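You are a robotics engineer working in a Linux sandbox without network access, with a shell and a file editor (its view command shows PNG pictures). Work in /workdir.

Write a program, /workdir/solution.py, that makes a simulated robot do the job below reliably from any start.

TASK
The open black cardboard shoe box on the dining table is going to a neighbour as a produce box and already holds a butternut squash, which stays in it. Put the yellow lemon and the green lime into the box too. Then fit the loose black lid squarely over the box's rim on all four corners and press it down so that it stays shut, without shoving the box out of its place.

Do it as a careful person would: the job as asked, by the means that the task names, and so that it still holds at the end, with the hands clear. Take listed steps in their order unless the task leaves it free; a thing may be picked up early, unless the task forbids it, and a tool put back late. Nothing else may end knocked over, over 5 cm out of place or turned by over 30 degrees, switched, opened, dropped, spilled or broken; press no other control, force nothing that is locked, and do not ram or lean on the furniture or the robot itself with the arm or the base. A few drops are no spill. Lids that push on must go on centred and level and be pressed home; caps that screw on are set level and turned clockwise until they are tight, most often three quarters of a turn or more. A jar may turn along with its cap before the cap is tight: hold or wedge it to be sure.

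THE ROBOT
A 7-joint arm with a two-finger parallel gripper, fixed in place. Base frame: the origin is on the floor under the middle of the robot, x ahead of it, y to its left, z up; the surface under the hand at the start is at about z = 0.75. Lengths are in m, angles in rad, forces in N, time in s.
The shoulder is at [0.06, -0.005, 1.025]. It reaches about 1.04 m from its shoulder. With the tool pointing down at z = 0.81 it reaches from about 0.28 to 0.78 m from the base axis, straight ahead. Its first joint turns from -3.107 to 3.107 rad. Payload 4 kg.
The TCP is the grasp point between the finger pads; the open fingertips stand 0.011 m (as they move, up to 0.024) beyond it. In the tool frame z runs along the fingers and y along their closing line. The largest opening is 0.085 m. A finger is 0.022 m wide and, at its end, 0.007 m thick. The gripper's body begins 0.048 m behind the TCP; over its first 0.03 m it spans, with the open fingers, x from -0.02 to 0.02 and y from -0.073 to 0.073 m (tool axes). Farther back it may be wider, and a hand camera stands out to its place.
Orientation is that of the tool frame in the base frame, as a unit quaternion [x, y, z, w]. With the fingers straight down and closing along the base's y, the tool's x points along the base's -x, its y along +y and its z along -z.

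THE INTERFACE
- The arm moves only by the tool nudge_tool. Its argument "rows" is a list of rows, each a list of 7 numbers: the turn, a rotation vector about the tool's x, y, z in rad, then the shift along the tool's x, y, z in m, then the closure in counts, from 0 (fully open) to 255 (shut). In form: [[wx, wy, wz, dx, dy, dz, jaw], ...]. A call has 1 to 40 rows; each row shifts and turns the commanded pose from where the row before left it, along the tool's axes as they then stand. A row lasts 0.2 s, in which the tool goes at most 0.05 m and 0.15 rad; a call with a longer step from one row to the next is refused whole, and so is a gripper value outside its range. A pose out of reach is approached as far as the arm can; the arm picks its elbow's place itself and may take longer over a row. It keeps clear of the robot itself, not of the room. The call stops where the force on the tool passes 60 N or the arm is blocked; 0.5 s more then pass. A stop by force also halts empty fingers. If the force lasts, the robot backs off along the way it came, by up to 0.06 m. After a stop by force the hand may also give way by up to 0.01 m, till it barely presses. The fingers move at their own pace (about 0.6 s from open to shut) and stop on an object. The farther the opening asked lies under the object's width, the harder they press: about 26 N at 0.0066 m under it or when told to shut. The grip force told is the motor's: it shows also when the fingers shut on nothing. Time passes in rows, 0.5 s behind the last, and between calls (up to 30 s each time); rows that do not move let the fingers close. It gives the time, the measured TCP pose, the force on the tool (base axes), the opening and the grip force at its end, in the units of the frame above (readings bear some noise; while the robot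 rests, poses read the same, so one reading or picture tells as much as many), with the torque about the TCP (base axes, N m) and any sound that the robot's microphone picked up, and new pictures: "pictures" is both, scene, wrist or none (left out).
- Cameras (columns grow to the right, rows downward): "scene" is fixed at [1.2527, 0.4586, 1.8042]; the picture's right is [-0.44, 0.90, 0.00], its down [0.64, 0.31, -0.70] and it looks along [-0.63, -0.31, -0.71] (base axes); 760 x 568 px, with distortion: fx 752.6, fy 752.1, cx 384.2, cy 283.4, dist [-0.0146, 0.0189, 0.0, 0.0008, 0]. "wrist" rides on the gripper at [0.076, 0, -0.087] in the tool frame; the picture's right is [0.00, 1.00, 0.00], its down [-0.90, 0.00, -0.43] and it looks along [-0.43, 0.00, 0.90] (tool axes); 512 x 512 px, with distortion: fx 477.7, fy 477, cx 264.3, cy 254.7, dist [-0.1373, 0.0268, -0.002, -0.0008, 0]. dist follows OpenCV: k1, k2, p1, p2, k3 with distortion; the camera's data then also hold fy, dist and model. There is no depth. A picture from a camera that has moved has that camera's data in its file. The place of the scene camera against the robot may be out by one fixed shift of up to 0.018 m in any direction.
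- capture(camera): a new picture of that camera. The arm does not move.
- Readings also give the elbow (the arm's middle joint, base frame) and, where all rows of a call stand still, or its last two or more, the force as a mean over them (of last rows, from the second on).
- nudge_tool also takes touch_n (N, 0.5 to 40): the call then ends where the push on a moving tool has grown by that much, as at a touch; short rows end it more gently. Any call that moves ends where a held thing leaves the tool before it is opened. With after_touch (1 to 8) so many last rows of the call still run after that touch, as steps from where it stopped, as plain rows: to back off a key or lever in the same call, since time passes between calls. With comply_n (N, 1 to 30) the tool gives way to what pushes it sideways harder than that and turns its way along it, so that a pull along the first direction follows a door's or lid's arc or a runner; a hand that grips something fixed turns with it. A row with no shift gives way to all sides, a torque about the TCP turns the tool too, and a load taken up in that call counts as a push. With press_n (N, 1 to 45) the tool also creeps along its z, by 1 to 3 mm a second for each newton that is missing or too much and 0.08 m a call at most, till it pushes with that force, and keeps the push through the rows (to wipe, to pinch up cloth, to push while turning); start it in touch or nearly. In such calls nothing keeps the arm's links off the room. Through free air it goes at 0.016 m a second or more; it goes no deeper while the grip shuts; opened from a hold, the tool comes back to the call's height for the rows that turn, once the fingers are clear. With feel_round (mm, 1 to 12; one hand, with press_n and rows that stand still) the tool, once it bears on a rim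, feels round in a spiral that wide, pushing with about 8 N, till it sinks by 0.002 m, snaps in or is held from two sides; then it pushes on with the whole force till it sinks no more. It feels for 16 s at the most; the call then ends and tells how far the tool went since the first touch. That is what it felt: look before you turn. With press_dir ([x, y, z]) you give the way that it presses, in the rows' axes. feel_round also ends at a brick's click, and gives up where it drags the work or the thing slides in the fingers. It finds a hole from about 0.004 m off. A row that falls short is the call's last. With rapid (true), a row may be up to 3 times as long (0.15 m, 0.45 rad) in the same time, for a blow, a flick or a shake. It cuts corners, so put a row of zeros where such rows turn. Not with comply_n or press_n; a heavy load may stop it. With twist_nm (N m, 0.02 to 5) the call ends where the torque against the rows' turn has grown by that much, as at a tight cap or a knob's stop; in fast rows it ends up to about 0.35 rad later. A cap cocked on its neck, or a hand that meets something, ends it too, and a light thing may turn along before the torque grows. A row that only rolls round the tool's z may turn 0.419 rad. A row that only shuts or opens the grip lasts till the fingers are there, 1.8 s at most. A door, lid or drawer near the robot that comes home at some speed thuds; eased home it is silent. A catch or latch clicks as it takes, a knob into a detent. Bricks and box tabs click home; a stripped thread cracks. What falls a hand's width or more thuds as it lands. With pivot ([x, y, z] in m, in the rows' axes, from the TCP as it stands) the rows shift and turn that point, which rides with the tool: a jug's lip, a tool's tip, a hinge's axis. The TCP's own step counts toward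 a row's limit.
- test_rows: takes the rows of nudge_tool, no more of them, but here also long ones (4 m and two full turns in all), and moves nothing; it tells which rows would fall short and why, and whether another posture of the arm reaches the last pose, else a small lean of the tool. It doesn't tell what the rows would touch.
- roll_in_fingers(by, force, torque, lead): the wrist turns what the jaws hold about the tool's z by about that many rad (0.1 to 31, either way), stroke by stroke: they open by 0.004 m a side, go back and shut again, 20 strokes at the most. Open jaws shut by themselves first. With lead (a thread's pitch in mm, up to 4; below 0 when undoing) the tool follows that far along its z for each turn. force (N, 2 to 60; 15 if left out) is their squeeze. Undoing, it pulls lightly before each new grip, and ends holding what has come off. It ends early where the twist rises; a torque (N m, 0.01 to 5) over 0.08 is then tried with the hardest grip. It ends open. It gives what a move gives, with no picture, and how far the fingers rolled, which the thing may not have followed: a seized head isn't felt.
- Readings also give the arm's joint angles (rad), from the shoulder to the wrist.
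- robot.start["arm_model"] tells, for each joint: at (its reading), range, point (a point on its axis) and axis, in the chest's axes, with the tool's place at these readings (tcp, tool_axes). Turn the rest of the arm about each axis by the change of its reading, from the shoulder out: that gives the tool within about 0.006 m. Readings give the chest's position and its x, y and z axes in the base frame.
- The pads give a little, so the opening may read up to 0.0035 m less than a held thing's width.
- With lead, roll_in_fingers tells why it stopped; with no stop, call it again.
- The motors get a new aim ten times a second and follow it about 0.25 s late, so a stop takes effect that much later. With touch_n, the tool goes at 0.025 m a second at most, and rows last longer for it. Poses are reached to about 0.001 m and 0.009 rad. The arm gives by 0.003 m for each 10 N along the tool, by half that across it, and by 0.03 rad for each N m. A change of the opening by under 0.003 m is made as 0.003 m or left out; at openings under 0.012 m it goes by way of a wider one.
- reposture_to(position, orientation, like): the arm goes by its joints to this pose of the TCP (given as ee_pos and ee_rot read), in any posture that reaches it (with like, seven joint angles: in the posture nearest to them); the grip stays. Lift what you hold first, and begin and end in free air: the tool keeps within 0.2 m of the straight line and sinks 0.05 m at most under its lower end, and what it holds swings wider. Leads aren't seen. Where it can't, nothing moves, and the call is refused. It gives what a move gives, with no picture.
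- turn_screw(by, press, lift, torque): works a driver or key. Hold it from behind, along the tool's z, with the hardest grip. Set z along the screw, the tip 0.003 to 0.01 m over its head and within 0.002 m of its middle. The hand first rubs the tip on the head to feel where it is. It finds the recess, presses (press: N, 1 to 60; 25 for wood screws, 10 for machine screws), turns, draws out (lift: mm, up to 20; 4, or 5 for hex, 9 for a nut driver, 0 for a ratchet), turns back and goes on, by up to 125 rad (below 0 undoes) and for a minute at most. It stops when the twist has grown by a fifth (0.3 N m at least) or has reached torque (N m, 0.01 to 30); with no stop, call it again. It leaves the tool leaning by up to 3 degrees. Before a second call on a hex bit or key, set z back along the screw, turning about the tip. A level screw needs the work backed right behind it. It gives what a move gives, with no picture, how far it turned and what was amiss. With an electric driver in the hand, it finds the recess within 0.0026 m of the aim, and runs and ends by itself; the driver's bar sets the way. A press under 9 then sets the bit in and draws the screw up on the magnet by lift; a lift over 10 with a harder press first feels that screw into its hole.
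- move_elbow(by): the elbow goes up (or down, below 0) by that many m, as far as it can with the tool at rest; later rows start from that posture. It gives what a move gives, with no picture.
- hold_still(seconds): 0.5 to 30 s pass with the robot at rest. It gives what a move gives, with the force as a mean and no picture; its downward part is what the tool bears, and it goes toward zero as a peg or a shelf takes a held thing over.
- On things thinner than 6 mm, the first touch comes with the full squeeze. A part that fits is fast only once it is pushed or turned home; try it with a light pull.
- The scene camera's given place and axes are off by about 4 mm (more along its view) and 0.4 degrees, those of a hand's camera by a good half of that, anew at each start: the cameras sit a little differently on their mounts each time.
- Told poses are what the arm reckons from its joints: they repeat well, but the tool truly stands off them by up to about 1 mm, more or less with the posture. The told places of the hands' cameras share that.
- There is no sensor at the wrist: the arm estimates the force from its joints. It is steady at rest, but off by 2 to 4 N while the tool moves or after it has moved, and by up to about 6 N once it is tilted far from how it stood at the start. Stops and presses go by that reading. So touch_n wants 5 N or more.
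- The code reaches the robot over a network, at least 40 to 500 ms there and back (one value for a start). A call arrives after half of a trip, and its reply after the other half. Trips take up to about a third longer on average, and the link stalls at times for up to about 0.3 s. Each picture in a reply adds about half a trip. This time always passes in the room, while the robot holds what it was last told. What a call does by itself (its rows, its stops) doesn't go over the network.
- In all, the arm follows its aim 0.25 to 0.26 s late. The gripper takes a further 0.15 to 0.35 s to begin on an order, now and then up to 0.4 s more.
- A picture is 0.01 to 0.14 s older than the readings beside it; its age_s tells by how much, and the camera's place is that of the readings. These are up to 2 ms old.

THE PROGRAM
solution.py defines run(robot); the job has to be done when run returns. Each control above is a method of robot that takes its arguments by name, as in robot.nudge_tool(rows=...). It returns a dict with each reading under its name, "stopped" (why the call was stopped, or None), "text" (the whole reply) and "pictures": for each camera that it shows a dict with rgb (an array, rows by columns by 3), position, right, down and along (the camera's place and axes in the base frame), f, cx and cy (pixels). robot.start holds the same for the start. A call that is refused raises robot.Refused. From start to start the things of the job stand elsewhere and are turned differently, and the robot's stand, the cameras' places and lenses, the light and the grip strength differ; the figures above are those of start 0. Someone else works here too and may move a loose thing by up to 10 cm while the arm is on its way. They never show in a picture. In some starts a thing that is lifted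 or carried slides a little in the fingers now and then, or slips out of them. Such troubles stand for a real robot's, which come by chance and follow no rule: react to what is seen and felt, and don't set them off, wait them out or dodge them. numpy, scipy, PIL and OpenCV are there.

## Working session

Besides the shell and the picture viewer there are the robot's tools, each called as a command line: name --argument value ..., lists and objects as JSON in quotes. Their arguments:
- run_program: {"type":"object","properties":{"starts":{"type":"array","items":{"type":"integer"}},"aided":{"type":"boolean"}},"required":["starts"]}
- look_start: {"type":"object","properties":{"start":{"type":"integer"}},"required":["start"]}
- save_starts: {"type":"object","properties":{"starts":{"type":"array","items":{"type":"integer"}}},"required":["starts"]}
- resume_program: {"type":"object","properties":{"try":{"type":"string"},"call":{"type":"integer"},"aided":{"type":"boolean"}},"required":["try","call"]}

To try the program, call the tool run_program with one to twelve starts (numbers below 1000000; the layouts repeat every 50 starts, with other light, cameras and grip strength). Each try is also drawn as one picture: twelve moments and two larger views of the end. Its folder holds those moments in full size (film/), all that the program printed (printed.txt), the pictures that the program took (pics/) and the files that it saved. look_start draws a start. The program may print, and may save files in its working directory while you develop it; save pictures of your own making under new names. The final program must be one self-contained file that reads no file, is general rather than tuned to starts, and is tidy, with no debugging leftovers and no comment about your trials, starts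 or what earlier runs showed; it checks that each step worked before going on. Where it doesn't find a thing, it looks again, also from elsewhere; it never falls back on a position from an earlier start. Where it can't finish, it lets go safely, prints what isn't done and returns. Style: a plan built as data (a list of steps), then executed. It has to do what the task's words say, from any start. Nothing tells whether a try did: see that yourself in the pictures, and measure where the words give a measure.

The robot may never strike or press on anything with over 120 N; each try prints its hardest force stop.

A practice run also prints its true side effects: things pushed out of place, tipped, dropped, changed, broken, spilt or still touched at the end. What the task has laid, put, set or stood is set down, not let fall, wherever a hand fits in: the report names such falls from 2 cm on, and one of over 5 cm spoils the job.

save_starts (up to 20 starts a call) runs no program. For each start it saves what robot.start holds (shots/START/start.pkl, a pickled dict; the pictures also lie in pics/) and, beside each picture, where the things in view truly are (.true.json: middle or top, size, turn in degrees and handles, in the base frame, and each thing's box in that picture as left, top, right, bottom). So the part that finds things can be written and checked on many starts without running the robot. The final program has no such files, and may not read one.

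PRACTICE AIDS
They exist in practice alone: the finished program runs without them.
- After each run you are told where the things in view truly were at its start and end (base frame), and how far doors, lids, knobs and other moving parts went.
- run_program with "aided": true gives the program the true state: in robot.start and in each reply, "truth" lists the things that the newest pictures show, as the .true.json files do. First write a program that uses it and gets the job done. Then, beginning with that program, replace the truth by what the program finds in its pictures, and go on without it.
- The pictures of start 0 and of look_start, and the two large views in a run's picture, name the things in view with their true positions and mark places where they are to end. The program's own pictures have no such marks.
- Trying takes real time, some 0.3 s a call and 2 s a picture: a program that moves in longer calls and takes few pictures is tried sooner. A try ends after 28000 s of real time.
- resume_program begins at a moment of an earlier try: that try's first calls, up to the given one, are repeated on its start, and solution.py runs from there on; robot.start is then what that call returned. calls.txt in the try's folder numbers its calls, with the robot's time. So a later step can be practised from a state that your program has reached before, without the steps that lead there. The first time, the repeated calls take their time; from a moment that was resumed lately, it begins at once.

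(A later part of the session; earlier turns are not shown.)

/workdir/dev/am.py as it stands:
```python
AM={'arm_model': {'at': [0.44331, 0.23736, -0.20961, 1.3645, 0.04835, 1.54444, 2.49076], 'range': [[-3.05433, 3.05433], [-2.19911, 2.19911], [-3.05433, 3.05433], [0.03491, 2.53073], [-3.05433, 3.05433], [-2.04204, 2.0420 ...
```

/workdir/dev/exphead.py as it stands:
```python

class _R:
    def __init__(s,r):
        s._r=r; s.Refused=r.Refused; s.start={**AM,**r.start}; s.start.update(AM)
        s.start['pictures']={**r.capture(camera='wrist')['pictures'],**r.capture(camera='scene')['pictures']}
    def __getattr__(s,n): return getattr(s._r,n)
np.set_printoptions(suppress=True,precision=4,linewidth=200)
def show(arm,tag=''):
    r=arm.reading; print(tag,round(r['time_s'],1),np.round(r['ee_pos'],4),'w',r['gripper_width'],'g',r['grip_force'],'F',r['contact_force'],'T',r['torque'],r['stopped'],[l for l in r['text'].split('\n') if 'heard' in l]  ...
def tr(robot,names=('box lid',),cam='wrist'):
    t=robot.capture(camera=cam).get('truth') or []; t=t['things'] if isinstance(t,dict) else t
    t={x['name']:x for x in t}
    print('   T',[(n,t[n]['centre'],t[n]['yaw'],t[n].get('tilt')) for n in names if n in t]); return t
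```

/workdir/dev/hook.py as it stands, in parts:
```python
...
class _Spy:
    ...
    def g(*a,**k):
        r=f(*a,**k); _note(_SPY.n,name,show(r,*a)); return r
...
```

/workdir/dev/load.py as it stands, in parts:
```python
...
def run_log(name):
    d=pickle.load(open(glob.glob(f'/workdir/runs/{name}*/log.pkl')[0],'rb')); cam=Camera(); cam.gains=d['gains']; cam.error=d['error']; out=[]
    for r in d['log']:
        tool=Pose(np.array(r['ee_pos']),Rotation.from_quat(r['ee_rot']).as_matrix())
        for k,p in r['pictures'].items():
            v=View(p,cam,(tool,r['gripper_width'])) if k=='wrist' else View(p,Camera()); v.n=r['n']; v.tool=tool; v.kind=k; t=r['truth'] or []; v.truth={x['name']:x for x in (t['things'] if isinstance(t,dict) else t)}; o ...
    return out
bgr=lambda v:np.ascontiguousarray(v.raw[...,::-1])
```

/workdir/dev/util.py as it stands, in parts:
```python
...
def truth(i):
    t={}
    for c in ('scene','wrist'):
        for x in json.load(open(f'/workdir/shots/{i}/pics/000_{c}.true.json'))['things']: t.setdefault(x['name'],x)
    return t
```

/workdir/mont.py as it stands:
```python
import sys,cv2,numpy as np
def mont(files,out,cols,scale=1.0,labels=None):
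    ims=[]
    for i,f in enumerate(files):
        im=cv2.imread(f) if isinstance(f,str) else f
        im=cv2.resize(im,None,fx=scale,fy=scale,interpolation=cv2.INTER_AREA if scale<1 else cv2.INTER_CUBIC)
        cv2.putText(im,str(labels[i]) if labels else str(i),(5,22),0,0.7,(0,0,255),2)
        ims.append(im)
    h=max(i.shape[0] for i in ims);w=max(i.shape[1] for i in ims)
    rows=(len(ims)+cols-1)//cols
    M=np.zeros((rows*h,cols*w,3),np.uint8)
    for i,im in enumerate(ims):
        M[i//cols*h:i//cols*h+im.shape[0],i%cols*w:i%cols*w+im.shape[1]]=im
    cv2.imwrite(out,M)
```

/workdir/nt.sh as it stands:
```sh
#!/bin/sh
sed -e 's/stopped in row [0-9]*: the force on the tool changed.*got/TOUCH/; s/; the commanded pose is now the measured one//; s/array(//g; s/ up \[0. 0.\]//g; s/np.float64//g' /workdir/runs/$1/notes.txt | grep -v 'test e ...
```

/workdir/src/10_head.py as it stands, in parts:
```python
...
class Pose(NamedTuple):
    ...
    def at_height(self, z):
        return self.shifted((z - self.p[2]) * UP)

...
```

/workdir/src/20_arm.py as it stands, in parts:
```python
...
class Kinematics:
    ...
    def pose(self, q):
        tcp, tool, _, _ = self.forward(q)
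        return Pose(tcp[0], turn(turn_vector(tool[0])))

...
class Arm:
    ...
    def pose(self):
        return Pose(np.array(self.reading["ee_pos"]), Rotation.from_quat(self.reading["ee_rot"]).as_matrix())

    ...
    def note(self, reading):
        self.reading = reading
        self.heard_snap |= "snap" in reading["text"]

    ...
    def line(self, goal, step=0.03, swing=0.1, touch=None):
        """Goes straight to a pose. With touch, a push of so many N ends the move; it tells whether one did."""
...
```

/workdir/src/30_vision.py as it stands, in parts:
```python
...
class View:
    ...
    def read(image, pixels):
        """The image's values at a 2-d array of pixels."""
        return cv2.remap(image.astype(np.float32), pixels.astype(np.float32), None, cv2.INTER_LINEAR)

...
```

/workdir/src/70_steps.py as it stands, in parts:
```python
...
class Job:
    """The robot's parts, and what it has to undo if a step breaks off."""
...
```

run_program --starts '[3,7,12,19,27,33,38,44]' --aided true

```text
start 3: the program ran to its end; ended at 502 s after 261 calls; force stops 0; side effects: none; picture: runs/043_start3/film.png
truly, at the start (base frame, m): lemon middle [0.855, -0.11, 0.778], turned 114.0 degrees; shoe box middle [0.55, 0.11, 0.808], turned -90.0 degrees; lime middle [0.684, -0.017, 0.773], turned 92.0 degrees; napkin middle [0.57, -0.171, 0.752], its own corners [[0.68, -0.079, 0.751], [0.673, -0.078, 0.752], [0.675, -0.086, 0.753], [0.677, -0.089, 0.754]], 26% lying open
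truly, at the end (base frame, m): shoe box middle [0.551, 0.11, 0.808], turned -90.0 degrees; box lid middle [0.551, 0.11, 0.852], turned -90.0 degrees
truly, parts that move: dial turns from 0 (shut) to 355 (open) degrees: 0 at the start, 0 to 0 on the way, 0 at the end
lay the lid on the box: the lid is no longer where it was
The lemon and the lime are in the box, and its lid is shut.

start 7: the program ran to its end; ended at 465 s after 284 calls; force stops 0; side effects: none; picture: runs/043_start7/film.png
truly, at the start (base frame, m): lemon middle [0.829, -0.093, 0.778], turned -85.0 degrees; shoe box middle [0.5, 0.16, 0.808], turned -90.0 degrees; lime middle [0.821, 0.291, 0.773], turned -108.0 degrees
truly, at the end (base frame, m): shoe box middle [0.501, 0.16, 0.808], turned -90.0 degrees; box lid middle [0.501, 0.16, 0.852], turned -90.0 degrees
truly, parts that move: dial turns from 0 (shut) to 355 (open) degrees: 0 at the start, 0 to 0 on the way, 0 at the end
lay the lid on the box: the fingers missed the lid
The lemon and the lime are in the box, and its lid is shut.

start 12: the program ran to its end; ended at 410 s after 259 calls; force stops 0; side effects: none; picture: runs/043_start12/film.png
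truly, at the start (base frame, m): lemon middle [0.737, -0.021, 0.778], turned -110.0 degrees; shoe box middle [0.55, 0.06, 0.808], turned -90.0 degrees; lime middle [0.843, -0.134, 0.773], turned 61.0 degrees; butternut squash middle [0.585, 0.058, 0.804], turned -90.0 degrees
truly, at the end (base frame, m): shoe box middle [0.551, 0.06, 0.808], turned -90.0 degrees; box lid middle [0.551, 0.06, 0.852], turned -90.0 degrees
truly, parts that move: dial turns from 0 (shut) to 355 (open) degrees: 0 at the start, 0 to 0 on the way, 0 at the end
lay the lid on the box: the lid is no longer where it was
The lemon and the lime are in the box, and its lid is shut.

start 19: the program ran to its end; ended at 460 s after 283 calls; force stops 0; side effects: none; picture: runs/043_start19/film.png
truly, at the start (base frame, m): lemon middle [0.879, -0.043, 0.778], turned 23.0 degrees; shoe box middle [0.6, 0.16, 0.808], turned -90.0 degrees; lime middle [0.744, 0.09, 0.773], turned 8.0 degrees; butternut squash middle [0.635, 0.158, 0.804], turned -90.0 degrees
truly, at the end (base frame, m): shoe box middle [0.601, 0.16, 0.808], turned -90.0 degrees; box lid middle [0.601, 0.16, 0.852], turned -90.0 degrees
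truly, parts that move: dial turns from 0 (shut) to 355 (open) degrees: 0 at the start, 0 to 0 on the way, 0 at the end
lay the lid on the box: the fingers missed the lid
The lemon and the lime are in the box, and its lid is shut.

start 27: the program ran to its end; ended at 461 s after 264 calls; force stops 0; side effects: none; picture: runs/043_start27/film.png
truly, at the start (base frame, m): lemon middle [0.834, -0.101, 0.778], turned 40.0 degrees; shoe box middle [0.5, 0.11, 0.808], turned -90.0 degrees; lime middle [0.672, 0.114, 0.773], turned 116.0 degrees; box lid middle [0.4, 0.44, 0.768], turned 180.0 degrees; butternut squash middle [0.535, 0.108, 0.804], turned -90.0 degrees
truly, at the end (base frame, m): shoe box middle [0.501, 0.109, 0.808], turned -90.0 degrees; box lid middle [0.501, 0.109, 0.853], turned -90.0 degrees
truly, parts that move: dial turns from 0 (shut) to 355 (open) degrees: 0 at the start, 0 to 0 on the way, 0 at the end
lay the lid on the box: the lid is no longer where it was
The lemon and the lime are in the box, and its lid is shut.

start 33: the program ran to its end; ended at 469 s after 269 calls; force stops 0; side effects: none; picture: runs/043_start33/film.png
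truly, at the start (base frame, m): lemon middle [0.835, -0.061, 0.778], turned -92.0 degrees; shoe box middle [0.5, 0.11, 0.808], turned -90.0 degrees; lime middle [0.659, 0.043, 0.773], turned 86.0 degrees; napkin middle [0.52, -0.171, 0.752], its own corners [[0.63, -0.079, 0.751], [0.623, -0.078, 0.752], [0.625, -0.085, 0.753], [0.627, -0.089, 0.754]], 26% lying open; butternut squash middle [0.535, 0.109, 0.804], turned -90.0 degrees
truly, at the end (base frame, m): shoe box middle [0.501, 0.11, 0.808], turned -90.0 degrees; box lid middle [0.501, 0.109, 0.853], turned -90.0 degrees
truly, parts that move: dial turns from 0 (shut) to 355 (open) degrees: 0 at the start, 0 to 0 on the way, 0 at the end
lay the lid on the box: the lid is no longer where it was
The lemon and the lime are in the box, and its lid is shut.

start 38: the program ran to its end; ended at 586 s after 346 calls; force stops 0; side effects: bud vase tipped; bud vase was pushed out of place; picture: runs/043_start38/film.png
truly, at the start (base frame, m): lemon middle [0.841, -0.104, 0.778], turned 14.0 degrees; shoe box middle [0.55, 0.16, 0.808], turned -90.0 degrees; lime middle [0.729, 0.171, 0.773], turned -125.0 degrees; box lid middle [0.45, 0.49, 0.768], turned 180.0 degrees; butternut squash middle [0.585, 0.158, 0.804], turned -90.0 degrees
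truly, at the end (base frame, m): lemon middle [0.503, 0.069, 0.782], turned 171.0 degrees; shoe box middle [0.536, 0.14, 0.808], turned -89.0 degrees; lime middle [0.478, 0.164, 0.777], turned 8.0 degrees
truly, parts that move: dial turns from 0 (shut) to 355 (open) degrees: 0 at the start, 0 to 0 on the way, 0 at the end
lay the lid on the box: the lid is no longer where it was
lay the lid on the box: the box is no longer where it was
let go: the arm was stopped (the held thing left the tool; the commanded pose is now the measured one)
lay the lid on the box: the arm finds no clear way
lay the lid on the box: the arm finds no clear way
Not done: lay the lid on the box; fit the lid over all four corners; press the lid shut

start 44: the program ran to its end; ended at 418 s after 258 calls; force stops 0; side effects: none; picture: runs/043_start44/film.png
truly, at the start (base frame, m): lemon middle [0.834, -0.133, 0.778], turned -166.0 degrees; shoe box middle [0.55, 0.11, 0.808], turned -90.0 degrees; lime middle [0.726, 0.041, 0.773], turned -67.0 degrees; box lid middle [0.45, 0.44, 0.768], turned 180.0 degrees; butternut squash middle [0.585, 0.108, 0.804], turned -90.0 degrees
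truly, at the end (base frame, m): shoe box middle [0.551, 0.107, 0.808], turned -90.0 degrees; box lid middle [0.551, 0.107, 0.853], turned -90.0 degrees
truly, parts that move: dial turns from 0 (shut) to 355 (open) degrees: 0 at the start, 0 to 0 on the way, 0 at the end
lay the lid on the box: the lid is no longer where it was
The lemon and the lime are in the box, and its lid is shut.
```

```bash
cd /workdir && ./nt.sh 043_start38 260 | grep -v fit_blocks | sed -n '/put the lime into/,$p'; for s in 7 19 3 12 27 33 44; do echo == $s; ./nt.sh 043_start$s 200 | sed -n '/trouble/,/lay the lid/p' | grep -v fit_blocks | head -14; done
```

```text
117 == put the lime into the box True 216
124 plan_lid ((11.6), 1, [1., 0., 0.]), '[0.4488 0.4887 0.786 ] yaw 0.0', '[0.5485 0.1582 0.866 ] yaw 90.0')
124 !!!! trouble lid_in
141    T box lid [0.505, 0.488, 0.768] 179.0 0
141 watch True 1541 22541
151 plan_lid None
158 nudge_tool 303 [0.503 0.487 0.796] w 0.0848 F [-0.8, 0.3, 0.9] TOUCH []
159 nudge_tool 305 [0.503 0.488 0.795] w 0.0856 F [-4.7, -3.9, 20.0] None []
160 nudge_tool 309 [0.452 0.49  0.794] w 0.0872 F [6.9, 0.2, 19.4] None []
162 nudge_tool 311 [0.445 0.489 0.833] w 0.0845 F [-1.1, -0.5, 1.5] stopped in row 3: the held thing left the tool []
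166    T box lid [0.457, 0.491, 0.768] 180.0 0
171 plan_lid ((10.8), 1, [1., 0., 0.]), '[0.4549 0.4897 0.786 ] yaw -0.2', '[0.5481 0.1579 0.866 ] yaw 90.0')
175 watch False 310 23996
178 fit_held_lid (0.62, [-0.1, -1.9]))
182 fit_held_lid (0.6, [ 1.1, -3.2]))
196    T shoe box [0.536, 0.141, 0.808] -89.0 0
196    T box lid [0.546, 0.157, 0.931] -89.0 24
196 watch True 1655 3610
207 reposture_to 396 [0.35  0.586 1.002] w 0.0 F [-0.8, 1.1, -0.8] the held thing left the tool []
209 reposture_to REFUSED it found no way there; nothing moved [ 1.52  1.04 -0.13  1.4  -1.46 -1.64  2.27] [ 1.8   0.22  0.51  1.45 -1.93 -1.52  2.28] [0.35 0.58 1.  ] [0.42 0.32 1.33]
212 reposture_to REFUSED it found no way there; nothing moved [ 1.74  0.22  0.44  1.45 -1.91 -1.54  2.27] [ 2.07 -0.6   1.15  1.5  -2.4  -1.4   2.3 ] [0.42 0.32 1.33] [0.52 0.08 1.2 ]
215    T lemon [0.503, 0.069, 0.782] 171.0 0
215    T lime [0.478, 0.164, 0.777] 8.0 0
215    T butternut squash [0.571, 0.14, 0.804] -89.0 0
218 see_lid_on_box (None, None)
221    T box lid [0.533, 0.539, 0.803] -150.0 20
245 reposture_to REFUSED it found no way there; nothing moved [ 0.72  0.23 -0.79  1.12 -2.24 -1.65  2.46] [ 1.08 -0.32 -0.07  1.49 -2.65 -1.7   2.13] [0.37 0.37 1.3 ] [0.28 0.15 1.29]
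246 reposture_to REFUSED it found no way there; nothing moved [ 0.72  0.23 -0.79  1.12 -2.24 -1.65  2.46] [ 0.9  -0.04 -0.43  1.3  -2.45 -1.67  2.3 ] [0.37 0.37 1.3 ] [0.32 0.26 1.31]
248 reposture_to REFUSED it found no way there; nothing moved [ 0.79  0.09 -0.63  1.22 -2.34 -1.65  2.38] [ 0.9  -0.04 -0.43  1.3  -2.45 -1.67  2.3 ] [0.34 0.32 1.31] [0.32 0.26 1.31]
249 reposture_to REFUSED it found no way there; nothing moved [ 0.79  0.09 -0.63  1.22 -2.34 -1.65  2.38] [ 0.91 -0.02 -0.48  1.28 -2.51 -1.68  2.3 ] [0.34 0.32 1.31] [0.29 0.29 1.3 ]
250 reposture_to REFUSED it found no way there; nothing moved [ 0.79  0.09 -0.63  1.22 -2.34 -1.65  2.38] [ 0.85  0.03 -0.56  1.25 -2.43 -1.67  2.34] [0.34 0.32 1.31] [0.32 0.31 1.3 ]
252 reposture_to REFUSED it found no way there; nothing moved [ 0.78  0.06 -0.63  1.23 -2.38 -1.66  2.36] [ 0.85  0.03 -0.56  1.25 -2.43 -1.67  2.34] [0.33 0.31 1.31] [0.32 0.31 1.3 ]
256 reposture_to REFUSED it found no way there; nothing moved [-0.23  0.12 -1.66  1.35 -1.89 -1.69  2.28] [ 0.42 -0.1  -0.86  1.42 -2.27 -1.69  2.2 ] [0.42 0.23 1.38] [0.34 0.21 1.33]
258 reposture_to REFUSED it found no way there; nothing moved [ 0.25  0.01 -1.11  1.39 -2.09 -1.69  2.24] [ 0.42 -0.1  -0.86  1.42 -2.27 -1.69  2.2 ] [0.38 0.23 1.35] [0.34 0.21 1.33]
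259 reposture_to REFUSED it found no way there; nothing moved [ 0.25  0.01 -1.11  1.39 -2.09 -1.69  2.24] [ 0.34 -0.04 -0.99  1.4  -2.18 -1.69  2.22] [0.38 0.23 1.35] [0.36 0.22 1.34]
260 reposture_to REFUSED it found no way there; nothing moved [ 0.25  0.01 -1.11  1.39 -2.09 -1.69  2.24] [ 0.55 -0.14 -0.79  1.44 -2.22 -1.71  2.1 ] [0.38 0.23 1.35] [0.32 0.2  1.35]
261 reposture_to REFUSED it found no way there; nothing moved [ 0.25  0.01 -1.11  1.39 -2.09 -1.69  2.24] [ 0.4  -0.07 -0.95  1.41 -2.15 -1.7   2.17] [0.38 0.23 1.35] [0.35 0.22 1.35]
262 reposture_to REFUSED it found no way there; nothing moved [ 0.25  0.01 -1.11  1.39 -2.09 -1.69  2.24] [ 0.32 -0.03 -1.03  1.4  -2.12 -1.69  2.21] [0.38 0.23 1.35] [0.36 0.22 1.35]
266 reposture_to REFUSED it found no way there; nothing moved [-0.21  0.09 -1.66  1.63 -2.09 -1.84  2.11] [ 0.39 -0.17 -0.9   1.55 -2.35 -1.81  2.15] [0.35 0.18 1.26] [0.29 0.15 1.29]
268 reposture_to REFUSED it found no way there; nothing moved [ 0.06 -0.04 -1.32  1.59 -2.22 -1.83  2.13] [ 0.39 -0.17 -0.9   1.55 -2.35 -1.81  2.15] [0.32 0.17 1.27] [0.29 0.15 1.29]
269 reposture_to REFUSED it found no way there; nothing moved [ 0.06 -0.04 -1.32  1.59 -2.22 -1.83  2.13] [ 0.22 -0.1  -1.11  1.57 -2.28 -1.82  2.14] [0.32 0.17 1.27] [0.3  0.16 1.28]
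271 reposture_to REFUSED it found no way there; nothing moved [ 0.77 -0.08 -0.49  1.55 -2.5  -1.94  2.58] [ 1.08 -0.32 -0.07  1.49 -2.65 -1.7   2.13] [0.27 0.13 1.24] [0.28 0.15 1.29]
272 reposture_to REFUSED it found no way there; nothing moved [ 0.77 -0.08 -0.49  1.55 -2.5  -1.94  2.58] [ 0.92 -0.2  -0.28  1.52 -2.58 -1.82  2.35] [0.27 0.13 1.24] [0.27 0.14 1.26]
273 reposture_to REFUSED it found no way there; nothing moved [ 0.77 -0.08 -0.49  1.55 -2.5  -1.94  2.58] [ 0.85 -0.14 -0.38  1.53 -2.54 -1.88  2.46] [0.27 0.13 1.24] [0.27 0.14 1.25]
276 reposture_to REFUSED it found no way there; nothing moved [ 0.66 -0.14 -0.3   1.59 -2.47 -1.77  2.83] [ 1.02 -0.29 -0.16  1.54 -2.51 -1.78  2.38] [0.33 0.08 1.24] [0.29 0.11 1.28]
278 reposture_to REFUSED it found no way there; nothing moved [ 0.84 -0.22 -0.23  1.56 -2.49 -1.77  2.61] [ 1.02 -0.29 -0.16  1.54 -2.51 -1.78  2.38] [0.31 0.1  1.27] [0.29 0.11 1.28]
280 reposture_to REFUSED it found no way there; nothing moved [ 0.92 -0.26 -0.19  1.54 -2.5  -1.78  2.5 ] [ 1.02 -0.29 -0.16  1.54 -2.51 -1.78  2.38] [0.3  0.1  1.28] [0.29 0.11 1.28]
287 see_lid_on_box (None, None)
312 reposture_to REFUSED it found no way there; nothing moved [ 0.65  0.22 -0.81  1.12 -2.28 -1.63  2.5 ] [ 0.91 -0.32 -0.15  1.48 -2.7  -1.67  2.19] [0.38 0.36 1.3 ] [0.28 0.15 1.29]
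313 reposture_to REFUSED it found no way there; nothing moved [ 0.65  0.22 -0.81  1.12 -2.28 -1.63  2.5 ] [ 0.78 -0.05 -0.48  1.3  -2.49 -1.65  2.34] [0.38 0.36 1.3 ] [0.33 0.26 1.31]
315 reposture_to REFUSED it found no way there; nothing moved [ 0.7   0.09 -0.67  1.21 -2.38 -1.64  2.42] [ 0.78 -0.05 -0.48  1.3  -2.49 -1.65  2.34] [0.36 0.31 1.3 ] [0.33 0.26 1.31]
316 reposture_to REFUSED it found no way there; nothing moved [ 0.7   0.09 -0.67  1.21 -2.38 -1.64  2.42] [ 0.84 -0.09 -0.47  1.26 -2.5  -1.65  2.34] [0.36 0.31 1.3 ] [0.31 0.27 1.33]
317 reposture_to REFUSED it found no way there; nothing moved [ 0.7   0.09 -0.67  1.21 -2.38 -1.64  2.42] [ 0.77  0.   -0.57  1.24 -2.44 -1.64  2.38] [0.36 0.31 1.3 ] [0.33 0.29 1.32]
318 reposture_to REFUSED it found no way there; nothing moved [ 0.7   0.09 -0.67  1.21 -2.38 -1.64  2.42] [ 0.73  0.04 -0.62  1.22 -2.41 -1.64  2.4 ] [0.36 0.31 1.3 ] [0.34 0.3  1.31]
321 reposture_to REFUSED it found no way there; nothing moved [ 1.09 -0.21  0.06  1.53 -2.52 -1.42  2.63] [ 0.91 -0.32 -0.15  1.48 -2.7  -1.67  2.19] [0.38 0.19 1.28] [0.28 0.15 1.29]
323 reposture_to REFUSED it found no way there; nothing moved [ 1.01 -0.27 -0.04  1.51 -2.61 -1.54  2.41] [ 0.91 -0.32 -0.15  1.48 -2.7  -1.67  2.19] [0.33 0.17 1.28] [0.28 0.15 1.29]
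325 reposture_to REFUSED it found no way there; nothing moved [ 0.99 -0.3  -0.08  1.5  -2.64 -1.61  2.29] [ 0.91 -0.32 -0.15  1.48 -2.7  -1.67  2.19] [0.31 0.16 1.28] [0.28 0.15 1.29]
326 reposture_to REFUSED it found no way there; nothing moved [ 0.99 -0.3  -0.08  1.5  -2.64 -1.61  2.29] [ 0.91 -0.32 -0.14  1.5  -2.7  -1.57  2.3 ] [0.31 0.16 1.28] [0.3  0.17 1.29]
327 reposture_to REFUSED it found no way there; nothing moved [ 0.99 -0.3  -0.08  1.5  -2.64 -1.61  2.29] [ 0.95 -0.31 -0.11  1.5  -2.67 -1.59  2.29] [0.31 0.16 1.28] [0.3  0.16 1.29]
328 reposture_to REFUSED it found no way there; nothing moved [ 0.99 -0.3  -0.08  1.5  -2.64 -1.61  2.29] [ 0.97 -0.3  -0.09  1.5  -2.65 -1.6   2.29] [0.31 0.16 1.28] [0.31 0.16 1.29]
331 reposture_to REFUSED it found no way there; nothing moved [ 0.99 -0.37  0.15  1.58 -2.66 -1.49  2.49] [ 0.91 -0.32 -0.15  1.48 -2.7  -1.67  2.19] [0.35 0.09 1.27] [0.28 0.15 1.29]
333 reposture_to REFUSED it found no way there; nothing moved [ 0.97 -0.34  0.01  1.54 -2.66 -1.58  2.33] [ 0.91 -0.32 -0.15  1.48 -2.7  -1.67  2.19] [0.32 0.12 1.28] [0.28 0.15 1.29]
335 reposture_to REFUSED it found no way there; nothing moved [ 0.97 -0.33 -0.06  1.51 -2.67 -1.62  2.25] [ 0.91 -0.32 -0.15  1.48 -2.7  -1.67  2.19] [0.3  0.14 1.28] [0.28 0.15 1.29]
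336 reposture_to REFUSED it found no way there; nothing moved [ 0.97 -0.33 -0.06  1.51 -2.67 -1.62  2.25] [ 0.9  -0.41 -0.16  1.58 -2.64 -1.58  2.19] [0.3  0.14 1.28] [0.29 0.13 1.29]
337 reposture_to REFUSED it found no way there; nothing moved [ 0.97 -0.33 -0.06  1.51 -2.67 -1.62  2.25] [ 0.93 -0.37 -0.11  1.55 -2.66 -1.6   2.22] [0.3  0.14 1.28] [0.29 0.13 1.29]
338 reposture_to REFUSED it found no way there; nothing moved [ 0.97 -0.33 -0.06  1.51 -2.67 -1.62  2.25] [ 0.95 -0.35 -0.08  1.53 -2.67 -1.61  2.24] [0.3  0.14 1.28] [0.3  0.13 1.28]
341 reposture_to REFUSED it found no way there; nothing moved [ 0.98 -0.38  0.17  1.58 -2.68 -1.51  2.44] [ 0.91 -0.32 -0.15  1.48 -2.7  -1.67  2.19] [0.35 0.08 1.27] [0.28 0.15 1.29]
343 reposture_to REFUSED it found no way there; nothing moved [ 0.97 -0.35  0.02  1.53 -2.68 -1.6   2.3 ] [ 0.91 -0.32 -0.15  1.48 -2.7  -1.67  2.19] [0.32 0.12 1.28] [0.28 0.15 1.29]
345 reposture_to REFUSED it found no way there; nothing moved [ 0.97 -0.34 -0.05  1.51 -2.68 -1.64  2.24] [ 0.91 -0.32 -0.15  1.48 -2.7  -1.67  2.19] [0.3  0.13 1.28] [0.28 0.15 1.29]
346 == lay the lid on the box False 586
rss 275 cpu 45
== 7
130 !!!! trouble lid_in
147    T box lid [0.454, 0.488, 0.768] 179.0 0
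147 watch False 162 22444
150 fit_held_lid (0.7, [2.4, 0.2]))
166 plan_lid None
172 nudge_tool 296 [0.453 0.489 0.796] w 0.0853 F [-0.7, 0.4, 0.6] TOUCH []
173 nudge_tool 298 [0.453 0.49  0.795] w 0.0857 F [-4.3, -4.0, 20.0] None []
174 nudge_tool 302 [0.4   0.493 0.794] w 0.087 F [7.9, -0.5, 21.3] None []
176 nudge_tool 303 [0.392 0.49  0.833] w 0.0853 F [0.2, -0.8, -0.3] stopped in row 3: the held thing left the tool []
180    T box lid [0.405, 0.492, 0.768] 180.0 0
186 plan_lid ((15.1), 1, [1., 0., 0.]), '[0.4038 0.4933 0.786 ] yaw -0.3', '[0.4982 0.1597 0.866 ] yaw 90.0')
191 watch False 0 23872
194 fit_held_lid (0.66, [-1.7,  0.5]))
198 fit_held_lid (0.67, [-0.7,  1.2]))
== 19
134 !!!! trouble lid_in
152    T box lid [0.556, 0.487, 0.768] 179.0 0
152 watch False 0 12043
155 fit_held_lid (0.68, [0.8, 1.8]))
172 plan_lid None
178 nudge_tool 305 [0.555 0.487 0.804] w 0.0853 F [-0.3, -0.3, 1.8] TOUCH []
179 nudge_tool 307 [0.557 0.486 0.8  ] w 0.0867 F [-5.3, -7.1, 17.9] None []
180 nudge_tool 311 [0.504 0.494 0.793] w 0.0835 F [9.5, -0.9, 23.6] None []
186    T box lid [0.498, 0.499, 0.768] 179.0 0
191 plan_lid ((8.7), 1, [1., 0., 0.]), '[0.4994 0.4998 0.786 ] yaw -1.4', '[0.6011 0.1602 0.866 ] yaw 90.0')
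195 watch False 0 12517
198 fit_held_lid (0.62, [-1.6, -0.4]))
202 fit_held_lid (0.58, [-0.9,  0.2]))
216    T box lid [0.601, 0.159, 0.997] -90.0 0
== 3
121 !!!! trouble lid_in
139    T box lid [0.504, 0.437, 0.768] 179.0 0
139 watch True 1769 27896
147 plan_lid None
153 nudge_tool 310 [0.503 0.438 0.796] w 0.0852 F [-1.9, 0.1, 3.2] TOUCH []
154 nudge_tool 312 [0.503 0.439 0.796] w 0.0856 F [-5.0, -2.8, 19.8] None []
155 nudge_tool 316 [0.459 0.443 0.795] w 0.0864 F [9.4, -0.3, 20.3] None []
157 nudge_tool 318 [0.45  0.442 0.842] w 0.0852 F [-0.6, 0.3, 0.2] stopped in row 3: the held thing left the tool []
161    T box lid [0.458, 0.442, 0.768] 180.0 0
166 plan_lid ((10.9), 1, [1., 0., 0.]), '[0.4577 0.4436 0.786 ] yaw -0.5', '[0.5485 0.1097 0.866 ] yaw 89.9')
169 watch False 0 26218
172 fit_held_lid (0.63, [-1.4,  2. ]))
176 fit_held_lid (0.64, [-0.9,  2.4]))
190    T box lid [0.545, 0.114, 0.997] -88.0 0
== 12
120 !!!! trouble lid_in
137    T box lid [0.506, 0.388, 0.768] 179.0 0
137 watch True 734 7735
146 plan_lid None
152 nudge_tool 256 [0.504 0.39  0.796] w 0.0848 F [0.2, -2.1, 1.9] TOUCH []
153 nudge_tool 258 [0.505 0.391 0.796] w 0.0857 F [-3.5, -5.0, 21.4] None []
154 nudge_tool 262 [0.451 0.393 0.794] w 0.0877 F [8.9, -0.4, 20.0] None []
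156 nudge_tool 262 [0.445 0.391 0.834] w 0.0848 F [0.2, -1.4, -0.5] stopped in row 3: the held thing left the tool []
160    T box lid [0.456, 0.391, 0.768] 180.0 0
165 plan_lid ((12.4), 1, [1., 0., 0.]), '[0.4548 0.3926 0.786 ] yaw -0.3', '[0.5497 0.061  0.866 ] yaw 90.1')
169 watch False 0 8611
172 fit_held_lid (0.65, [-3. , -3.2]))
176 fit_held_lid (0.63, [-2.9, -1.8]))
190    T box lid [0.546, 0.064, 0.996] -88.0 1
== 27
120 !!!! trouble lid_in
137    T box lid [0.457, 0.438, 0.768] 179.0 0
137 watch True 897 25640
145 plan_lid None
151 nudge_tool 281 [0.457 0.439 0.796] w 0.0851 F [-0.3, -0.5, 1.7] TOUCH []
152 nudge_tool 283 [0.458 0.44  0.795] w 0.086 F [-3.9, -3.2, 20.7] None []
153 nudge_tool 287 [0.405 0.442 0.794] w 0.0868 F [9.4, -0.1, 20.5] None []
155 nudge_tool 289 [0.398 0.441 0.842] w 0.0851 F [1.2, 1.5, -0.2] stopped in row 3: the held thing left the tool []
159    T box lid [0.405, 0.442, 0.768] 180.0 0
165 plan_lid ((15.8), 1, [1., 0., 0.]), '[0.4054 0.4427 0.786 ] yaw -0.2', '[0.5012 0.1096 0.866 ] yaw 90.0')
170 watch False 0 26630
173 fit_held_lid (0.63, [-0.3,  0.3]))
177 fit_held_lid (0.65, [0.9, 1. ]))
191    T box lid [0.501, 0.109, 0.999] -90.0 0
== 33
119 !!!! trouble lid_in
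136    T box lid [0.458, 0.437, 0.768] 178.0 0
136 watch True 1771 6375
144 plan_lid None
150 nudge_tool 282 [0.458 0.439 0.796] w 0.0849 F [-0.1, 0.6, 4.2] TOUCH []
151 nudge_tool 284 [0.459 0.439 0.795] w 0.0856 F [-2.0, -1.6, 19.8] None []
152 nudge_tool 288 [0.408 0.444 0.794] w 0.0868 F [8.0, 0.6, 18.6] None []
154 nudge_tool 290 [0.403 0.442 0.836] w 0.0849 F [1.5, 2.8, 1.0] stopped in row 3: the held thing left the tool []
158    T box lid [0.411, 0.443, 0.768] 179.0 0
164 plan_lid ((15.2), 1, [1., 0., 0.]), '[0.4115 0.4444 0.786 ] yaw -0.6', '[0.5    0.1106 0.866 ] yaw 90.0')
169 watch False 0 8205
172 fit_held_lid (0.62, [-1.4,  0. ]))
176 fit_held_lid (0.62, [ 0.1, -0.7]))
190    T box lid [0.501, 0.11, 0.998] -90.0 0
== 44
123 !!!! trouble lid_in
140    T box lid [0.506, 0.438, 0.768] 179.0 0
140 watch True 2215 7269
148 plan_lid None
154 nudge_tool 264 [0.506 0.437 0.796] w 0.0853 F [-0.2, -0.4, -0.4] TOUCH []
155 nudge_tool 266 [0.505 0.438 0.795] w 0.0856 F [-4.5, -4.1, 20.0] None []
156 nudge_tool 270 [0.449 0.44  0.794] w 0.0872 F [9.2, 0.6, 19.3] None []
158 nudge_tool 271 [0.442 0.439 0.834] w 0.0853 F [0.1, 0.5, -0.2] stopped in row 3: the held thing left the tool []
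162    T box lid [0.452, 0.442, 0.768] -180.0 0
167 plan_lid ((11.3), 1, [1., 0., 0.]), '[0.451  0.4413 0.786 ] yaw 0.0', '[0.5497 0.1088 0.866 ] yaw 90.0')
170 watch False 0 9539
173 fit_held_lid (0.65, [-2.3, -2. ]))
177 fit_held_lid (0.61, [-1.7, -2.2]))
191    T box lid [0.548, 0.11, 0.998] -90.0 0
```

View /workdir/runs/043_start38/film.png

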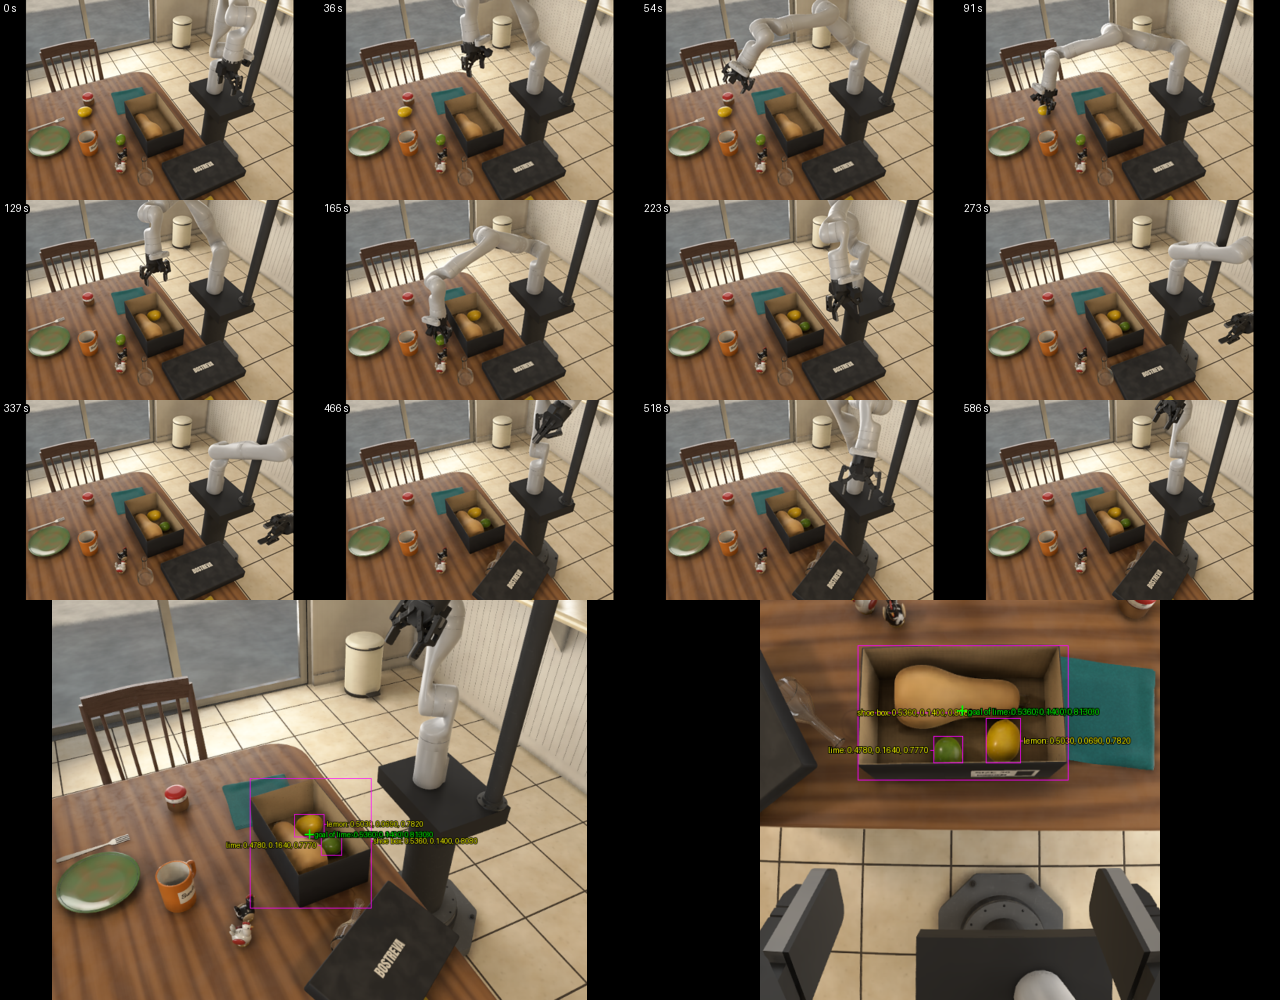

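```bash
cd /workdir && sed -n '170,212p' runs/043_start38/calls.txt | cut -c1-220; ls runs/043_start38/pics | tail -40; ls runs/043_start38; cat dev/load.py
```

```text
170 323.5 s reposture_to
171 323.8 s capture
172 331.4 s reposture_to
173 334.4 s reposture_to
174 336.9 s reposture_to
175 337.2 s capture
176 337.8 s test_rows
177 340.2 s nudge_tool
178 340.4 s capture
179 341.3 s test_rows
180 343.1 s nudge_tool
181 345.7 s nudge_tool
182 346.0 s capture
183 346.9 s test_rows
184 348.7 s nudge_tool
185 349.0 s test_rows
186 352.0 s nudge_tool
187 354.3 s reposture_to
188 356.5 s reposture_to
189 358.9 s reposture_to
190 361.2 s reposture_to
191 363.5 s reposture_to
192 365.9 s reposture_to
193 368.2 s reposture_to
194 370.5 s reposture_to
195 372.8 s reposture_to
196 373.1 s capture
197 375.2 s nudge_tool
198 376.2 s reposture_to
199 378.4 s reposture_to
200 380.7 s reposture_to
201 383.1 s reposture_to
202 385.5 s reposture_to
203 387.8 s reposture_to
204 390.1 s reposture_to
205 392.4 s reposture_to
206 394.5 s reposture_to
207 396.3 s reposture_to
208 398.1 s nudge_tool
209 400.7 s reposture_to
210 402.7 s reposture_to
211 405.1 s reposture_to
212 407.2 s reposture_to
256_wrist.json
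256_wrist.png
258_wrist.json
258_wrist.png
260_wrist.json
260_wrist.png
263_wrist.json
263_wrist.png
266_wrist.json
266_wrist.png
270_wrist.json
270_wrist.png
273_wrist.json
273_wrist.png
276_wrist.json
276_wrist.png
279_wrist.json
279_wrist.png
322_wrist.json
322_wrist.png
325_wrist.json
325_wrist.png
328_wrist.json
328_wrist.png
330_wrist.json
330_wrist.png
332_wrist.json
332_wrist.png
335_wrist.json
335_wrist.png
338_wrist.json
338_wrist.png
341_wrist.json
341_wrist.png
344_wrist.json
344_wrist.png
347_wrist.json
347_wrist.png
350_wrist.json
350_wrist.png
calls.txt
film
film.png
log.pkl
notes.txt
pics
printed.txt
solution.py
import sys,time; sys.path.insert(0,'/workdir/dev'); sys.path.insert(0,'/workdir')
from util import start,truth,pickle
from mont import mont
import glob
for f in sorted(glob.glob('/workdir/src/*.py')): exec(compile(open(f).read(),f,'exec'))
def views_of(L,cam=None):
    cam=cam or Camera()
    V=[View(r['pictures']['wrist'],cam,(Pose(np.array(r['ee_pos']),Rotation.from_quat(r['ee_rot']).as_matrix()),r['gripper_width'])) for r in L]
    cam.balance(V[:5])
    return V
SS=(2,7,10,14,19,23,24,34,41,42,49)
np.set_printoptions(suppress=True,linewidth=200)
def run_log(name):
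    d=pickle.load(open(glob.glob(f'/workdir/runs/{name}*/log.pkl')[0],'rb')); cam=Camera(); cam.gains=d['gains']; cam.error=d['error']; out=[]
    for r in d['log']:
        tool=Pose(np.array(r['ee_pos']),Rotation.from_quat(r['ee_rot']).as_matrix())
        for k,p in r['pictures'].items():
            v=View(p,cam,(tool,r['gripper_width'])) if k=='wrist' else View(p,Camera()); v.n=r['n']; v.tool=tool; v.kind=k; t=r['truth'] or []; v.truth={x['name']:x for x in (t['things'] if isinstance(t,dict) else t)}; out.append(v)
    return out
bgr=lambda v:np.ascontiguousarray(v.raw[...,::-1])
```

```bash
cd /workdir && ls runs/043_start38/film; cat > /tmp/a.py <<'E'
exec(open('/workdir/dev/load.py').read())
V=run_log('043_start38')
S=[v for v in V if v.n in (175,178,182,196)]
for v in S: print(v.n,v.kind,v.tool.p,v.truth.get('box lid'))
ims=[cv2.resize(bgr(v),(int(v.raw.shape[1]*480/v.raw.shape[0]),480)) for v in S]
top=np.hstack([ims[1],ims[2]]); bot=np.hstack([ims[0],ims[3]])
W=max(top.shape[1],bot.shape[1]); pad=lambda a:np.pad(a,((0,0),(0,W-a.shape[1]),(0,0)))
cv2.imwrite('/workdir/v/s38.png',np.vstack([pad(top),pad(bot)]))
E
python /tmp/a.py
```

```text
00_0s.png
01_36s.png
02_54s.png
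03_91s.png
04_129s.png
05_165s.png
06_223s.png
07_273s.png
08_337s.png
09_466s.png
10_518s.png
11_586s.png
175 scene [0.2562 0.5814 0.9984] {'name': 'box lid', 'centre': [0.457, 0.491, 0.768], 'size': [0.319, 0.199, 0.036], 'yaw': 180.0, 'tilt': 0, 'foot_top_z': [0.75, 0.786]}
178 wrist [0.2562 0.5817 0.7688] {'name': 'box lid', 'centre': [0.457, 0.491, 0.768], 'size': [0.319, 0.199, 0.036], 'yaw': 180.0, 'tilt': 0, 'foot_top_z': [0.75, 0.786]}
182 wrist [0.3015 0.5812 0.768 ] {'name': 'box lid', 'centre': [0.457, 0.491, 0.768], 'size': [0.319, 0.199, 0.036], 'yaw': 180.0, 'tilt': 0, 'foot_top_z': [0.75, 0.786]}
196 scene [0.4572 0.0052 0.9981] {'name': 'box lid', 'centre': [0.546, 0.157, 0.931], 'size': [0.319, 0.199, 0.036], 'yaw': -89.0, 'tilt': 24, 'foot_top_z': [0.844, 1.018]}
```

View /workdir/v/s38.png

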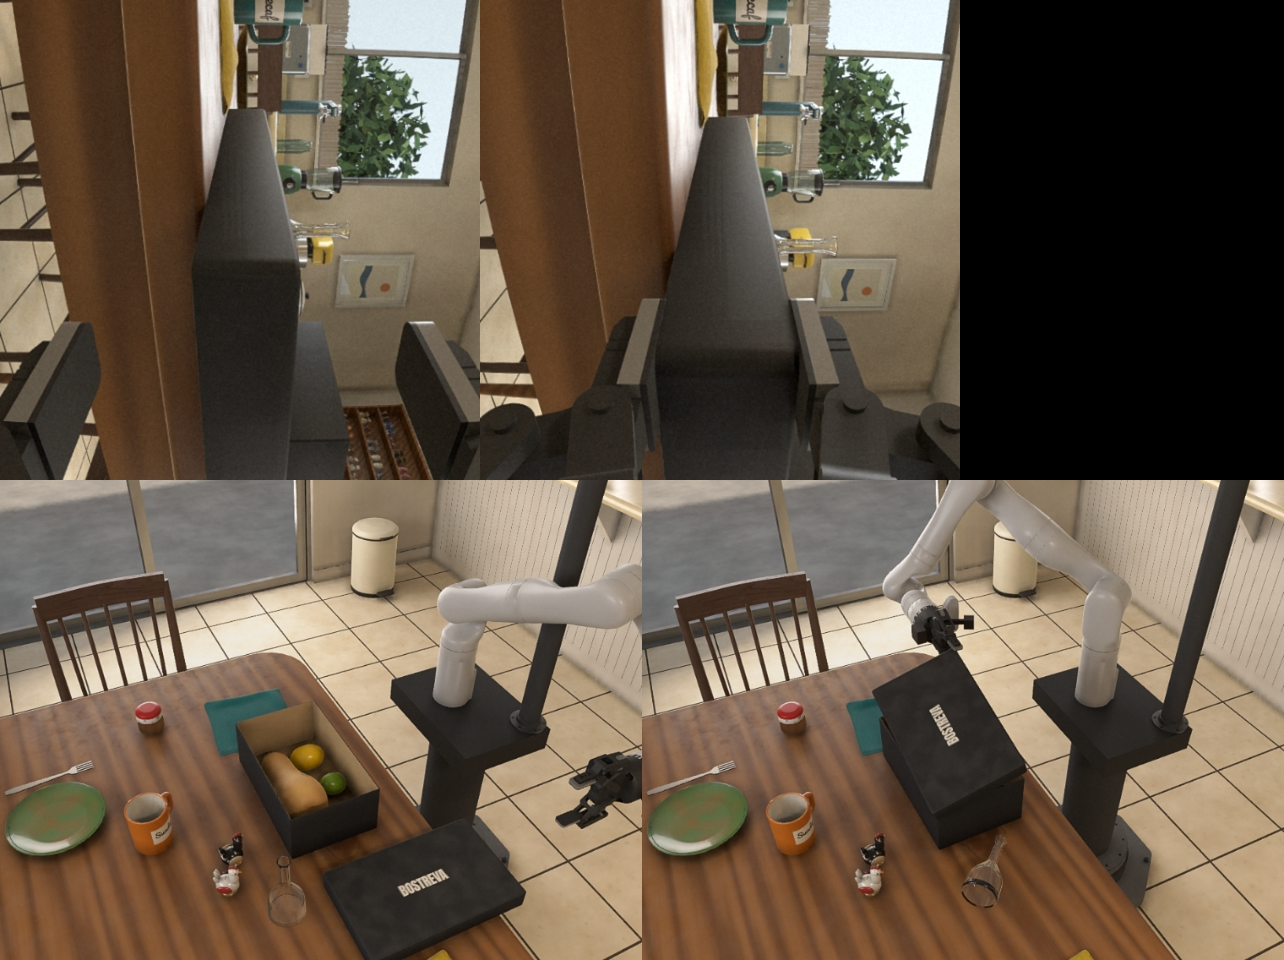

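```bash
cd /workdir && cat exp.sh; cat /tmp/e1.py 2>/dev/null | head -50; python - <<'E'
import pickle
d=pickle.load(open('/workdir/runs/043_start38/log.pkl','rb'))
print([k for k in d['start']])
for r in d['log']:
    if 170<r['n']<222: print(r['n'],r['ee_pos'],r['ee_rot'],r['gripper_width'])
E
```

```text
#!/bin/sh
cd /workdir; cat src/*.py dev/am.py dev/exphead.py $1 > solution.py; python -c "import solution"
def run(robot):
    robot=_R(robot); job=Job(robot); arm=job.arm; arm.jaw=255.0
    N=('box lid','shoe box'); tr(robot,N)
    arm.set_opening(arm.opening+0.006)
    side=1
    arm.line(arm.aim.changed([0,0,-0.008,side*np.radians(5),0,0]),step=0.002,swing=0.02)
    arm.line(arm.aim.backed(0.028), step=0.002); tr(robot,N)
['stopped', 'text', 'time_s', 'ee_pos', 'ee_rot', 'contact_force', 'torque', 'gripper_width', 'grip_force', 'joint angles', 'elbow', 'chest position', 'chest axes', 'truth', 'pictures', 'arm_model']
171 [0.5161, 0.1561, 1.1345] [0.975, -0.002, 0.222, 0.0] 0.0848
175 [0.2562, 0.5814, 0.9984] [0.499, 0.499, 0.499, 0.503] 0.0848
178 [0.2562, 0.5817, 0.7688] [0.499, 0.498, 0.5, 0.503] 0.0848
182 [0.3015, 0.5812, 0.768] [0.499, 0.499, 0.499, 0.503] 0.0356
196 [0.4572, 0.0052, 0.9981] [0.0, 0.705, 0.709, 0.002] 0.0381
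215 [0.5161, 0.0809, 1.1967] [0.97, -0.023, 0.217, -0.109] 0.0
218 [0.5167, 0.2314, 1.1974] [0.969, 0.023, 0.219, 0.11] 0.0
221 [0.4271, 0.4648, 1.1746] [0.901, 0.374, 0.204, -0.084] 0.0
```

```bash
cd /workdir && cat dev/exphead.py; cat > /tmp/e1.py <<'E'
def run(robot):
    robot=_R(robot); job=Job(robot); arm=job.arm; arm.jaw=255.0
    N=('box lid',)
    def st(): print(arm.opening, arm.reading['grip_force'], arm.reading['contact_force'], arm.reading['torque']); tr(robot,N)
    st(); g=arm.aim
    arm.line(g.at_height(g.p[2]+0.02),step=0.005); st()
    arm.line(g.at_height(0.998),step=0.02); st()
    for i in range(3):
        arm.note(robot.hold_still(seconds=3)); st()
E
./exp.sh /tmp/e1.py
```

```text
class _R:
    def __init__(s,r):
        s._r=r; s.Refused=r.Refused; s.start={**AM,**r.start}; s.start.update(AM)
        s.start['pictures']={**r.capture(camera='wrist')['pictures'],**r.capture(camera='scene')['pictures']}
    def __getattr__(s,n): return getattr(s._r,n)
np.set_printoptions(suppress=True,precision=4,linewidth=200)
def show(arm,tag=''):
    r=arm.reading; print(tag,round(r['time_s'],1),np.round(r['ee_pos'],4),'w',r['gripper_width'],'g',r['grip_force'],'F',r['contact_force'],'T',r['torque'],r['stopped'],[l for l in r['text'].split('\n') if 'heard' in l] or '')
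def tr(robot,names=('box lid',),cam='wrist'):
    t=robot.capture(camera=cam).get('truth') or []; t=t['things'] if isinstance(t,dict) else t
    t={x['name']:x for x in t}
    print('   T',[(n,t[n]['centre'],t[n]['yaw'],t[n].get('tilt')) for n in names if n in t]); return t
```

resume_program --try "043_start38" --call 182 --aided true

```text
start 38: the program ran to its end; ended at 367 s after 15 calls; force stops 0; side effects: shoe box/cap is still touched; picture: runs/044_start38/film.png
truly, at the start (base frame, m): lemon middle [0.841, -0.104, 0.778], turned 14.0 degrees; shoe box middle [0.55, 0.16, 0.808], turned -90.0 degrees; lime middle [0.729, 0.171, 0.773], turned -125.0 degrees; box lid middle [0.45, 0.49, 0.768], turned 180.0 degrees; butternut squash middle [0.585, 0.158, 0.804], turned -90.0 degrees
truly, at the end (base frame, m): lemon middle [0.515, 0.09, 0.782], turned 170.0 degrees; shoe box middle [0.55, 0.16, 0.808], turned -90.0 degrees; lime middle [0.492, 0.185, 0.777], turned 6.0 degrees; box lid middle [0.45, 0.493, 0.925], turned -179.0 degrees; napkin middle [0.57, 0.719, 0.752], its own corners [[0.657, 0.833, 0.751], [0.65, 0.833, 0.752], [0.653, 0.826, 0.753], [0.656, 0.823, 0.754]], 26% lying open
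truly, parts that move: dial turns from 0 (shut) to 355 (open) degrees: 0 at the start, 0 to 0 on the way, 0 at the end
0.0356 20.7 [2.7, 0.6, 0.5] [0.01, 0.26, -0.1]
   T [('box lid', [0.457, 0.491, 0.768], 180.0, 0)]
0.0356 20.9 [2.4, 1.1, -0.3] [0.07, 0.24, -0.01]
   T [('box lid', [0.456, 0.491, 0.787], 180.0, 0)]
0.0381 21.5 [2.8, 0.1, -1.0] [0.07, 0.37, -0.08]
   T [('box lid', [0.449, 0.492, 0.925], -179.0, 26)]
0.0381 20.9 [2.6, 0.4, -1.0] [0.09, 0.34, -0.13]
   T [('box lid', [0.45, 0.493, 0.925], -179.0, 26)]
0.0381 20.8 [2.6, 0.4, -1.0] [0.09, 0.34, -0.12]
   T [('box lid', [0.45, 0.493, 0.925], -179.0, 26)]
0.0381 20.7 [2.7, 0.4, -1.0] [0.08, 0.33, -0.12]
   T [('box lid', [0.45, 0.493, 0.925], -179.0, 26)]
```

```bash
cd /workdir && cat > /tmp/e1.py <<'E'
def run(robot):
    robot=_R(robot); job=Job(robot); arm=job.arm; arm.jaw=255.0
    N=('box lid',)
    def st(): print(round(arm.reading['time_s'],1),round(arm.pose.p[2],3),arm.opening, arm.reading['grip_force'], arm.reading['contact_force'], arm.reading['torque'],end=''); tr(robot,N)
    st(); g=arm.aim
    arm.line(g.at_height(g.p[2]+0.02),step=0.005); st()
    for i in range(2,12):
        arm.line(g.at_height(g.p[2]+0.02*i),step=0.005); st()
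    for i in range(2):
        arm.note(robot.hold_still(seconds=3)); st()
E
./exp.sh /tmp/e1.py
```

```text
(no output)
```

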